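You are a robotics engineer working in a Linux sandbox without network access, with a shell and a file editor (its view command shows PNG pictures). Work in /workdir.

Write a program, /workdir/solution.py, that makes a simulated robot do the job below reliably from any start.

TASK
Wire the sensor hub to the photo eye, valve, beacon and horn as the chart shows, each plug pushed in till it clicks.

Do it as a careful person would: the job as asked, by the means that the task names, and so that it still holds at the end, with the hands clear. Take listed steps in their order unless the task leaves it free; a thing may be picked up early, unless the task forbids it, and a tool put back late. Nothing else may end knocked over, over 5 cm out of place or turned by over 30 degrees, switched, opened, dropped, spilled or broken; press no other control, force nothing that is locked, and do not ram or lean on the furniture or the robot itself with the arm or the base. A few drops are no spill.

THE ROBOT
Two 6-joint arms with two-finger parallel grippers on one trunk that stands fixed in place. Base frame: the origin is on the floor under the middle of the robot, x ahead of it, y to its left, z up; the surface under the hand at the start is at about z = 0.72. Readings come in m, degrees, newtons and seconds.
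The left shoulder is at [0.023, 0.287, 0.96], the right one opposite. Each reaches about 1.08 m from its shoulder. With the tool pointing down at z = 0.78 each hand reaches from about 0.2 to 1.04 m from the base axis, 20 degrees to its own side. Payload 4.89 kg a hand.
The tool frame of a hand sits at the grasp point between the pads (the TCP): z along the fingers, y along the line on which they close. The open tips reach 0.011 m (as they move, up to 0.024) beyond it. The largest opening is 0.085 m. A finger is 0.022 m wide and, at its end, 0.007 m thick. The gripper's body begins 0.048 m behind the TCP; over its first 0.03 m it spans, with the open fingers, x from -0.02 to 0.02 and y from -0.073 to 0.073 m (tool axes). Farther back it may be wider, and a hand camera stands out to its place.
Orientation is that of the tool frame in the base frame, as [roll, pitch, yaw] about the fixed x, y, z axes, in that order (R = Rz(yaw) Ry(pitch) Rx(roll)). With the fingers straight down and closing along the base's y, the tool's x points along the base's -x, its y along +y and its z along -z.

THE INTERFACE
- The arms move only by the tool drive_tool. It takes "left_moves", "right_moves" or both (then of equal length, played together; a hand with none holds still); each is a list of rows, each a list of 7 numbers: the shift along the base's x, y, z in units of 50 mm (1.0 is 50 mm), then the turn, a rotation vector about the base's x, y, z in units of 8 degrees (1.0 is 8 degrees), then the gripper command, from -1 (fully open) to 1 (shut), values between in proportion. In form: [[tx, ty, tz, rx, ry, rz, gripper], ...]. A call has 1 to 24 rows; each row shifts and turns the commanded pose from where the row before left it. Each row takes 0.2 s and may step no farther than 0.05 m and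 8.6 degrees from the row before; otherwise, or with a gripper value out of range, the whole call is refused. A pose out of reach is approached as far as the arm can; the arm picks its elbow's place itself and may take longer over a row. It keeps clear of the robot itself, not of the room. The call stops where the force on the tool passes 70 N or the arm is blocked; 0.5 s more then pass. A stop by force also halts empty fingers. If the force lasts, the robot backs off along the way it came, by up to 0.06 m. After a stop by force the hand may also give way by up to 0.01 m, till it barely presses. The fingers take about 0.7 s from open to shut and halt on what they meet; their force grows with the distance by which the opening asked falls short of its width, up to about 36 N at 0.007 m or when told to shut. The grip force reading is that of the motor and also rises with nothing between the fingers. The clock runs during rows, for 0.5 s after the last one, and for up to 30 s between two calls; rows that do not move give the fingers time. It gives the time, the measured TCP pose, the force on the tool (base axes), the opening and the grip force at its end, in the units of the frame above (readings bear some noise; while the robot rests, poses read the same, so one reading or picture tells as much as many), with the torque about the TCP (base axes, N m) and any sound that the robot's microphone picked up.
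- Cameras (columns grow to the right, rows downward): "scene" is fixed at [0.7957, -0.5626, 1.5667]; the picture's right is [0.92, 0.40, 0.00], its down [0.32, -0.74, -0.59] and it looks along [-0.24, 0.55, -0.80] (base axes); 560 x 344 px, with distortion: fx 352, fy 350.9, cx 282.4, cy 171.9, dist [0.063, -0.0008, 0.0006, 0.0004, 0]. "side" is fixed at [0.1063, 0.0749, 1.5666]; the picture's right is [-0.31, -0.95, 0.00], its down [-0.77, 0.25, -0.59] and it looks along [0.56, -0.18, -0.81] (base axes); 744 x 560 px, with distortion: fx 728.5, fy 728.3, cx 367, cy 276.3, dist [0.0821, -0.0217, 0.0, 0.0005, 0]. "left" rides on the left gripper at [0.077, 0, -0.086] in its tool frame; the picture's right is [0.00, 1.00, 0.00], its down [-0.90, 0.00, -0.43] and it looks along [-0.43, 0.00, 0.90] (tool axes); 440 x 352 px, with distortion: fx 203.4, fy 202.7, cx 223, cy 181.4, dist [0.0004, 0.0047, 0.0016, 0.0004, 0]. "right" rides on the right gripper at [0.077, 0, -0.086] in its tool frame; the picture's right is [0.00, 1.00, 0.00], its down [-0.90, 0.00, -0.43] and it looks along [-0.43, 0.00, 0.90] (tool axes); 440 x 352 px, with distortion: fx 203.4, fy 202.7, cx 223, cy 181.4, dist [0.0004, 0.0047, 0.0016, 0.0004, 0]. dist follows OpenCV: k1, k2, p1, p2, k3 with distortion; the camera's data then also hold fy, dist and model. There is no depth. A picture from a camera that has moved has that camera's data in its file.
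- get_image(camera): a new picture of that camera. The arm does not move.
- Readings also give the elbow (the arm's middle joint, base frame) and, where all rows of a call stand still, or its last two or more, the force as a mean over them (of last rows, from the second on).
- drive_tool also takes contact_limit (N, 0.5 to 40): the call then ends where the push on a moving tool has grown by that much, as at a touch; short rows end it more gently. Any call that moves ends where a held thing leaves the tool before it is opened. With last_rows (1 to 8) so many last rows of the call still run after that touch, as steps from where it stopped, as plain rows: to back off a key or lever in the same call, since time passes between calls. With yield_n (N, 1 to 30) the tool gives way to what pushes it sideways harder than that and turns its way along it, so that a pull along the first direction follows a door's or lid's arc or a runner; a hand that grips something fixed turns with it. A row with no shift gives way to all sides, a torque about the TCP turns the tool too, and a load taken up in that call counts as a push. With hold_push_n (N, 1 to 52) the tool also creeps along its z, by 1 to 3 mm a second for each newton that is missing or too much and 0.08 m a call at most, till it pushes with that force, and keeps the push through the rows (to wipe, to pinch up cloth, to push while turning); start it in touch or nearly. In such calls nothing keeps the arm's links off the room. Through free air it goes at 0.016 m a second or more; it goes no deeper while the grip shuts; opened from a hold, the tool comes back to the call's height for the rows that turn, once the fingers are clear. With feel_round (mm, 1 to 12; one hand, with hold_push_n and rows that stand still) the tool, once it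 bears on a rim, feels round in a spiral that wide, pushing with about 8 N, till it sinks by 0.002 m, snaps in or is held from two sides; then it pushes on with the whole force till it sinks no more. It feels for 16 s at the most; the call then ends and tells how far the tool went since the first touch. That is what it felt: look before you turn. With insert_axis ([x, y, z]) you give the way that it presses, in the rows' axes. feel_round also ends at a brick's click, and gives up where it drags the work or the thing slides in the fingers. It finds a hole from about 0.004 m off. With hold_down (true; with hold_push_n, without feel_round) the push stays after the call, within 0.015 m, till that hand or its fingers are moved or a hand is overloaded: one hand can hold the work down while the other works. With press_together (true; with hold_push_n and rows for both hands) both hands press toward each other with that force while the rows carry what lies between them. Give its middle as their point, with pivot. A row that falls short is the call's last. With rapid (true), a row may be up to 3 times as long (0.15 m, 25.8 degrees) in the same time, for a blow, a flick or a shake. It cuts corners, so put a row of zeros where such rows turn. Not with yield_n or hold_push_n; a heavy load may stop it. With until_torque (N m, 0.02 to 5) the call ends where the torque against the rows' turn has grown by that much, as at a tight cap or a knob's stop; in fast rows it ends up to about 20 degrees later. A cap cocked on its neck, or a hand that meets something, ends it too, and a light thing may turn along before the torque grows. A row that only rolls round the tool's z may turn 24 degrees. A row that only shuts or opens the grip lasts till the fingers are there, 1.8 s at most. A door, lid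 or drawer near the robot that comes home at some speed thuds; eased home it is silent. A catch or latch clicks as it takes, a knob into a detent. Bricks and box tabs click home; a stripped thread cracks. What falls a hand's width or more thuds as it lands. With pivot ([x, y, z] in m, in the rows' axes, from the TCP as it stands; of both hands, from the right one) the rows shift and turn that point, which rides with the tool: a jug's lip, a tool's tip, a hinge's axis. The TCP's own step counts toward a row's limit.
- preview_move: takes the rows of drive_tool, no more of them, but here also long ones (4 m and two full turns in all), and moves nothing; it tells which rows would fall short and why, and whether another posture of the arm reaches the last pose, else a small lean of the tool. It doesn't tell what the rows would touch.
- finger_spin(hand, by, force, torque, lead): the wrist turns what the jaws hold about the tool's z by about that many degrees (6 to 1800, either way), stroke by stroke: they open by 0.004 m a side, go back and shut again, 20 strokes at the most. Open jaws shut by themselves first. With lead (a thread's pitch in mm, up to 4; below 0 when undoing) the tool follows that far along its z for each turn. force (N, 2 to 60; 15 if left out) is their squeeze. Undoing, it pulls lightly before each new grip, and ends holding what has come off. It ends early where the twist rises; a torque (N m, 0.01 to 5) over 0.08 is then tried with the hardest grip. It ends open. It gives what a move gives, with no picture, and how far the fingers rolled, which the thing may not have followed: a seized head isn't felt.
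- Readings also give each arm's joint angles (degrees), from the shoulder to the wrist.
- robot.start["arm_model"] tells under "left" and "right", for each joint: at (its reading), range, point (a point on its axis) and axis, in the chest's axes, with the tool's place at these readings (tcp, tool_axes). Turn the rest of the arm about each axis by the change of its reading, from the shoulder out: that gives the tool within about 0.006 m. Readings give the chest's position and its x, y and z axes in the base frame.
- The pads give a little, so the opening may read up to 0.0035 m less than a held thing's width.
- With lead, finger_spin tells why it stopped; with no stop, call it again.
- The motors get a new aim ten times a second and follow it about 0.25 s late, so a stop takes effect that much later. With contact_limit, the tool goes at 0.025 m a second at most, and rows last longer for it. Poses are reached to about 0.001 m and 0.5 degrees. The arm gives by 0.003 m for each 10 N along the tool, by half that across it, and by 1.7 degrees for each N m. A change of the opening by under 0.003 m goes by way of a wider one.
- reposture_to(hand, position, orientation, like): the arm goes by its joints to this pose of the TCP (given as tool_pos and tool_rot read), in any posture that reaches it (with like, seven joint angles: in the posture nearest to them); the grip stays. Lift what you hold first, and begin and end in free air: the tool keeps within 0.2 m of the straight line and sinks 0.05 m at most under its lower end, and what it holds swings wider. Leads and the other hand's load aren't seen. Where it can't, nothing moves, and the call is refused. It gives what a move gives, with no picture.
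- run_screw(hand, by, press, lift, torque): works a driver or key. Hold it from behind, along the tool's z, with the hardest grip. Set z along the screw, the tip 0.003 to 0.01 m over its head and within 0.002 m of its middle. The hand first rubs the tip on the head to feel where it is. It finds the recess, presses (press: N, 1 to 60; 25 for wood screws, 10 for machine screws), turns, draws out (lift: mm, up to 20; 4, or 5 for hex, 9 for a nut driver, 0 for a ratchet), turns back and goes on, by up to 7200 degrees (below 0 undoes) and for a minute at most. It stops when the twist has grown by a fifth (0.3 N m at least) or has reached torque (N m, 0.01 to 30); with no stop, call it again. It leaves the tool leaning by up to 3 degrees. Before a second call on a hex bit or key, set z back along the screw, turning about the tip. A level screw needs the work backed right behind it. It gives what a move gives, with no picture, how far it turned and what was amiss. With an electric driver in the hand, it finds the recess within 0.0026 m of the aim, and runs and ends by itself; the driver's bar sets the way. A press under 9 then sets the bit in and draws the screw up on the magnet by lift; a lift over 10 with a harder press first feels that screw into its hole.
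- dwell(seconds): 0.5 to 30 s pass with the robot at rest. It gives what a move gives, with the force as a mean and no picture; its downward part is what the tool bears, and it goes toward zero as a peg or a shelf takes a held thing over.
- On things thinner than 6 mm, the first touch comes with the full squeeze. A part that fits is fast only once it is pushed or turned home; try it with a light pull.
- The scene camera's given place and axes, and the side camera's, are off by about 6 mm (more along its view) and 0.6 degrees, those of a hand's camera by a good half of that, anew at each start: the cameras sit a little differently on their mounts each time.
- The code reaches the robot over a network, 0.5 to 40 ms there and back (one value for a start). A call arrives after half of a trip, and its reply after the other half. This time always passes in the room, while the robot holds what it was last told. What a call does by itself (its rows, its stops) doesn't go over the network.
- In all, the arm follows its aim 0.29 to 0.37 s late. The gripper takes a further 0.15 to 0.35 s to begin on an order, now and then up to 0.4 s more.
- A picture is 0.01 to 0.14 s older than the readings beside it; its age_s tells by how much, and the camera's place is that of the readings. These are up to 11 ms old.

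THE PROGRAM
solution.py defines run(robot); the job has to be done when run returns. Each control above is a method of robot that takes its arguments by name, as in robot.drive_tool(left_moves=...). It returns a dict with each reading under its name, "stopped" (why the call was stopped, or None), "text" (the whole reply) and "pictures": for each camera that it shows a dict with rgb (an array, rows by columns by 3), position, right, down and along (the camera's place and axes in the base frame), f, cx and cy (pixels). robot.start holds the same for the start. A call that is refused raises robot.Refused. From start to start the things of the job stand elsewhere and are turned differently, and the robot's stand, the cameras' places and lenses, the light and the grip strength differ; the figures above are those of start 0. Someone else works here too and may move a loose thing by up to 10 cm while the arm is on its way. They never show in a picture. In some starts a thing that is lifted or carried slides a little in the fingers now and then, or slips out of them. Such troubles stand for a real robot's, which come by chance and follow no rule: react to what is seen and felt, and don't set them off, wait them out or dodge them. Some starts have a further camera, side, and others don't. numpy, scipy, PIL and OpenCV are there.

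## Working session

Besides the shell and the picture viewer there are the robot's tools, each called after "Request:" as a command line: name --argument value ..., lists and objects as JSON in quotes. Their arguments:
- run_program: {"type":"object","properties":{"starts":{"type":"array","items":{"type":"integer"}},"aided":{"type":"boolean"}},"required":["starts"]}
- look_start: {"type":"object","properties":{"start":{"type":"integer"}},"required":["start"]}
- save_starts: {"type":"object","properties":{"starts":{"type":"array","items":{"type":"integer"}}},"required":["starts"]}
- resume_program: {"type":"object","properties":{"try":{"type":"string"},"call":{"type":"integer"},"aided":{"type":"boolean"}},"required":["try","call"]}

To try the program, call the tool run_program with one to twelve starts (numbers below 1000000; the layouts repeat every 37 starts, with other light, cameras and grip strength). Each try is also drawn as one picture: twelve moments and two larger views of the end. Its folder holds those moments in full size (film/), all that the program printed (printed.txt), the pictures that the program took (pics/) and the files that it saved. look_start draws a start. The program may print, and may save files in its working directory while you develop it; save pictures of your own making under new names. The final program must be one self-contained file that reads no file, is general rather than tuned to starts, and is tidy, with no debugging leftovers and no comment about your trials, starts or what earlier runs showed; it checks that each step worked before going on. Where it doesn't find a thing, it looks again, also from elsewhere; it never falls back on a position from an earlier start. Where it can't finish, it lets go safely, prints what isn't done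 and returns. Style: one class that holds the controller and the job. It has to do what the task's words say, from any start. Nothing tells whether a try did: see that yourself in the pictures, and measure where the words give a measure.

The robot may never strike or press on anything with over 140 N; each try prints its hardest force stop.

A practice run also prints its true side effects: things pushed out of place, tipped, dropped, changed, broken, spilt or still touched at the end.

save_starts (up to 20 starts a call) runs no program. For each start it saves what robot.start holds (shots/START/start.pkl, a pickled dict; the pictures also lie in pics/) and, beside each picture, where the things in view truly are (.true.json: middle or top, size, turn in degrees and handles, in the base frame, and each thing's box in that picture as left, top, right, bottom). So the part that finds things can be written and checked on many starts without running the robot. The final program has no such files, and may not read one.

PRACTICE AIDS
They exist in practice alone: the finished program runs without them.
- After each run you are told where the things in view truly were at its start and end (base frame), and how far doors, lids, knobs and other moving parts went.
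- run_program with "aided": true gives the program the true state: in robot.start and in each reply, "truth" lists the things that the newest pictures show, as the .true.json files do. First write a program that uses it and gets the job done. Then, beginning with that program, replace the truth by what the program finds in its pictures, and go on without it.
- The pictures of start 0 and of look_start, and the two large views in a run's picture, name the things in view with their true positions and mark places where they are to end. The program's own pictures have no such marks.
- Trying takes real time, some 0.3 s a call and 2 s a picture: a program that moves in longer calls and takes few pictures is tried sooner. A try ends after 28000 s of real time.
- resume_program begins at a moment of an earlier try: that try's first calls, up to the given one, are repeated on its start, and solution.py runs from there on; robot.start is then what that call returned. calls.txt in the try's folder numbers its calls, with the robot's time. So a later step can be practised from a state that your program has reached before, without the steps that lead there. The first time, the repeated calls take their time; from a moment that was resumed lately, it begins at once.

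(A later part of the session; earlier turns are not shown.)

Request:
run_program --starts '[925,930,948,951,958,944]'

```text
start 925: the program ran to its end; ended at 1009 s after 470 calls; force stops 0; side effects: none; picture: runs/027_start925/film.png
truly, at the start (base frame, m): lead with red plugs middle [0.688, -0.087, 0.724]; red plug middle [0.503, 0.033, 0.727], turned -133.0 degrees; red plug middle [0.877, -0.202, 0.727], turned -130.0 degrees; lead with green plugs middle [0.662, -0.129, 0.725]; green plug middle [0.812, -0.263, 0.727], turned -149.0 degrees; green plug middle [0.49, -0.167, 0.727], turned -49.0 degrees; lead with white plugs middle [0.637, 0.034, 0.724]; white plug middle [0.483, 0.194, 0.727], turned 53.0 degrees; white plug middle [0.753, -0.157, 0.728], turned 13.0 degrees; lead with blue plugs middle [0.567, -0.125, 0.723]; blue plug middle [0.702, -0.304, 0.727], turned 55.0 degrees; blue plug middle [0.429, 0.053, 0.727], turned 25.0 degrees; wiring chart middle [0.819, 0.184, 0.853], turned -44.0 degrees; clamp plate middle [0.877, -0.452, 0.726], turned -45.0 degrees
truly, at the end (base frame, m): lead with red plugs middle [0.661, -0.11, 0.734]; red plug middle [0.661, 0.043, 0.75], turned 137.0 degrees; red plug middle [0.819, -0.115, 0.75], turned -46.0 degrees; lead with green plugs middle [0.581, 0.008, 0.742]; green plug middle [0.69, 0.013, 0.749], turned -111.0 degrees; green plug middle [0.529, 0.174, 0.75], turned -145.0 degrees; lead with white plugs middle [0.719, -0.135, 0.746]; white plug middle [0.882, -0.178, 0.75], turned -45.0 degrees; white plug middle [0.72, -0.016, 0.75], turned 134.0 degrees; lead with blue plugs middle [0.637, -0.049, 0.741]; blue plug middle [0.75, -0.046, 0.75], turned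 -47.0 degrees; blue plug middle [0.593, 0.111, 0.75], turned -143.0 degrees
All eight plugs clicked home.
setbacks {} clock 1009.3 views 111

start 930: the program ran to its end; ended at 651 s after 317 calls; force stops 0; side effects: none; picture: runs/027_start930/film.png
truly, at the start (base frame, m): lead with red plugs middle [0.718, 0.081, 0.723]; red plug middle [0.556, 0.236, 0.727], turned -123.0 degrees; red plug middle [0.881, -0.075, 0.727], turned -137.0 degrees; lead with green plugs middle [0.739, -0.081, 0.724]; green plug middle [0.917, -0.216, 0.727], turned 55.0 degrees; green plug middle [0.556, 0.048, 0.728], turned 71.0 degrees; lead with white plugs middle [0.774, -0.006, 0.723]; white plug middle [0.607, 0.144, 0.727], turned 43.0 degrees; white plug middle [0.94, -0.158, 0.727], turned -170.0 degrees; lead with blue plugs middle [0.645, -0.046, 0.723]; blue plug middle [0.775, -0.229, 0.727], turned 36.0 degrees; blue plug middle [0.515, 0.138, 0.727], turned 35.0 degrees; wiring chart middle [0.955, 0.181, 0.853], turned -47.0 degrees
truly, at the end (base frame, m): lead with red plugs middle [0.731, -0.039, 0.733]; red plug middle [0.732, 0.114, 0.75], turned -48.0 degrees; red plug middle [0.889, -0.044, 0.75], turned -157.0 degrees; lead with green plugs middle [0.605, 0.087, 0.736]; green plug middle [0.761, 0.084, 0.75], turned -45.0 degrees; green plug middle [0.6, 0.246, 0.75], turned 136.0 degrees; lead with white plugs middle [0.794, -0.1, 0.736]; white plug middle [0.791, 0.054, 0.75], turned -45.0 degrees; white plug middle [0.953, -0.108, 0.75], turned 134.0 degrees; lead with blue plugs middle [0.666, 0.026, 0.737]; blue plug middle [0.821, 0.024, 0.75], turned -45.0 degrees; blue plug middle [0.663, 0.182, 0.75],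 turned -52.0 degrees; wiring chart middle [0.955, 0.181, 0.853], turned -47.0 degrees
All eight plugs clicked home.
setbacks {} clock 651.0 views 80

start 948: the program ran to its end; ended at 752 s after 375 calls; force stops 0; side effects: none; picture: runs/027_start948/film.png
truly, at the start (base frame, m): lead with red plugs middle [0.627, 0.121, 0.723]; red plug middle [0.402, 0.113, 0.727], turned -76.0 degrees; red plug middle [0.851, 0.128, 0.727], turned -92.0 degrees; lead with green plugs middle [0.697, 0.035, 0.723]; green plug middle [0.918, 0.073, 0.727], turned 102.0 degrees; green plug middle [0.473, 0.027, 0.727], turned 83.0 degrees; lead with white plugs middle [0.572, 0.065, 0.723]; white plug middle [0.348, 0.053, 0.727], turned 87.0 degrees; white plug middle [0.797, 0.075, 0.727], turned -106.0 degrees; lead with blue plugs middle [0.575, -0.012, 0.723]; blue plug middle [0.799, 0.001, 0.727], turned 94.0 degrees; blue plug middle [0.351, -0.027, 0.727], turned 94.0 degrees; wiring chart middle [0.636, 0.437, 0.853], turned -4.0 degrees
truly, at the end (base frame, m): lead with red plugs middle [0.691, 0.048, 0.734]; red plug middle [0.587, 0.147, 0.75], turned -175.0 degrees; red plug middle [0.81, 0.147, 0.75], turned -3.0 degrees; lead with green plugs middle [0.568, 0.077, 0.744]; green plug middle [0.629, 0.148, 0.75], turned 0.0 degrees; green plug middle [0.403, 0.147, 0.75], turned -169.0 degrees; lead with white plugs middle [0.748, 0.073, 0.743]; white plug middle [0.898, 0.147, 0.75], turned 174.0 degrees; white plug middle [0.671, 0.148, 0.75], turned 1.0 degrees; lead with blue plugs middle [0.601, 0.039, 0.738]; blue plug middle [0.713, 0.148, 0.75], turned -2.0 degrees; blue plug middle [0.49, 0.148, 0.75], turned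 -170.0 degrees
All eight plugs clicked home.
setbacks {} clock 752.2 views 88

start 951: the program ran to its end; ended at 803 s after 371 calls; force stops 0; side effects: none; picture: runs/027_start951/film.png
truly, at the start (base frame, m): lead with red plugs middle [0.719, 0.078, 0.724]; red plug middle [0.497, 0.115, 0.727], turned -107.0 degrees; red plug middle [0.94, 0.041, 0.727], turned -100.0 degrees; lead with green plugs middle [0.563, -0.038, 0.723]; green plug middle [0.787, -0.023, 0.727], turned -91.0 degrees; green plug middle [0.339, -0.038, 0.727], turned -100.0 degrees; lead with white plugs middle [0.649, 0.119, 0.723]; white plug middle [0.425, 0.102, 0.727], turned 90.0 degrees; white plug middle [0.873, 0.136, 0.727], turned -120.0 degrees; lead with blue plugs middle [0.631, -0.03, 0.725]; blue plug middle [0.851, -0.079, 0.727], turned 79.0 degrees; blue plug middle [0.411, 0.012, 0.727], turned 80.0 degrees; wiring chart middle [0.55, 0.368, 0.853], turned 7.0 degrees
truly, at the end (base frame, m): lead with red plugs middle [0.695, 0.039, 0.733]; red plug middle [0.587, 0.148, 0.75], turned -177.0 degrees; red plug middle [0.81, 0.148, 0.75], turned -2.0 degrees; lead with green plugs middle [0.518, 0.04, 0.734]; green plug middle [0.629, 0.148, 0.75], turned -176.0 degrees; green plug middle [0.4, 0.148, 0.75], turned -55.0 degrees; lead with white plugs middle [0.784, 0.041, 0.736]; white plug middle [0.671, 0.148, 0.75], turned -1.0 degrees; white plug middle [0.9, 0.148, 0.75], turned -180.0 degrees; lead with blue plugs middle [0.604, 0.039, 0.736]; blue plug middle [0.713, 0.148, 0.75], turned -178.0 degrees; blue plug middle [0.49, 0.148, 0.75], turned -4.0 degrees; wiring chart middle [0.55, 0.368, 0.853], turned 7.0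 degrees
All eight plugs clicked home.
setbacks {} clock 803.3 views 92

start 958: the program ran to its end; ended at 778 s after 372 calls; force stops 0; side effects: none; picture: runs/027_start958/film.png
truly, at the start (base frame, m): lead with red plugs middle [0.779, -0.027, 0.723]; red plug middle [0.624, 0.136, 0.727], turned -125.0 degrees; red plug middle [0.934, -0.19, 0.727], turned -140.0 degrees; lead with green plugs middle [0.819, 0.011, 0.725]; green plug middle [0.972, -0.153, 0.727], turned -138.0 degrees; green plug middle [0.664, 0.174, 0.727], turned -135.0 degrees; lead with white plugs middle [0.711, 0.116, 0.723]; white plug middle [0.545, 0.267, 0.727], turned 40.0 degrees; white plug middle [0.875, -0.038, 0.727], turned 60.0 degrees; lead with blue plugs middle [0.695, -0.04, 0.723]; blue plug middle [0.847, -0.205, 0.727], turned 43.0 degrees; blue plug middle [0.541, 0.124, 0.727], turned 42.0 degrees; wiring chart middle [1.018, 0.281, 0.853], turned -28.0 degrees
truly, at the end (base frame, m): lead with red plugs middle [0.768, -0.005, 0.734]; red plug middle [0.767, 0.149, 0.75], turned 137.0 degrees; red plug middle [0.925, -0.008, 0.75], turned 136.0 degrees; lead with green plugs middle [0.691, 0.111, 0.746]; green plug middle [0.796, 0.118, 0.749], turned -61.0 degrees; green plug middle [0.636, 0.279, 0.75], turned -45.0 degrees; lead with white plugs middle [0.822, -0.047, 0.736]; white plug middle [0.988, -0.072, 0.75], turned -45.0 degrees; white plug middle [0.826, 0.089, 0.752], turned 87.0 degrees; lead with blue plugs middle [0.697, 0.068, 0.741]; blue plug middle [0.856, 0.06, 0.75], turned 152.0 degrees; blue plug middle [0.698, 0.218, 0.75], turned -49.0 degrees; wiring chart middle [1.018, 0.281, 0.853], turned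 -28.0 degrees
All eight plugs clicked home.
setbacks {'port 3': 0.3} clock 778.3 views 96

start 944: the program ran to its end; ended at 965 s after 425 calls; force stops 0; side effects: none; picture: runs/027_start944/film.png
truly, at the start (base frame, m): lead with red plugs middle [0.748, -0.056, 0.724]; red plug middle [0.639, 0.133, 0.727], turned 178.0 degrees; red plug middle [0.899, -0.22, 0.727], turned -140.0 degrees; lead with green plugs middle [0.649, -0.173, 0.724]; green plug middle [0.79, -0.348, 0.727], turned -141.0 degrees; green plug middle [0.503, -0.002, 0.728], turned -134.0 degrees; lead with white plugs middle [0.627, 0.028, 0.725]; white plug middle [0.557, 0.189, 0.727], turned -132.0 degrees; white plug middle [0.497, -0.039, 0.728], turned 89.0 degrees; lead with blue plugs middle [0.642, 0.011, 0.729]; blue plug middle [0.846, -0.07, 0.727], turned 75.0 degrees; blue plug middle [0.494, 0.166, 0.727], turned 27.0 degrees; clamp plate middle [0.912, -0.417, 0.726], turned -45.0 degrees; wiring chart middle [0.904, 0.248, 0.853], turned -40.0 degrees
truly, at the end (base frame, m): lead with red plugs middle [0.694, -0.072, 0.735]; red plug middle [0.696, 0.078, 0.75], turned 135.0 degrees; red plug middle [0.854, -0.079, 0.75], turned -48.0 degrees; lead with green plugs middle [0.57, 0.051, 0.741]; green plug middle [0.726, 0.049, 0.75], turned -45.0 degrees; green plug middle [0.564, 0.211, 0.75], turned 139.0 degrees; lead with white plugs middle [0.821, -0.132, 0.741]; white plug middle [0.756, 0.019, 0.75], turned -45.0 degrees; white plug middle [0.917, -0.143, 0.751], turned 133.0 degrees; lead with blue plugs middle [0.638, -0.017, 0.738]; blue plug middle [0.785, -0.011, 0.75], turned -45.0 degrees; blue plug middle [0.627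, 0.145, 0.75], turned 139.0 degrees
All eight plugs clicked home.
setbacks {} clock 964.8 views 100
```

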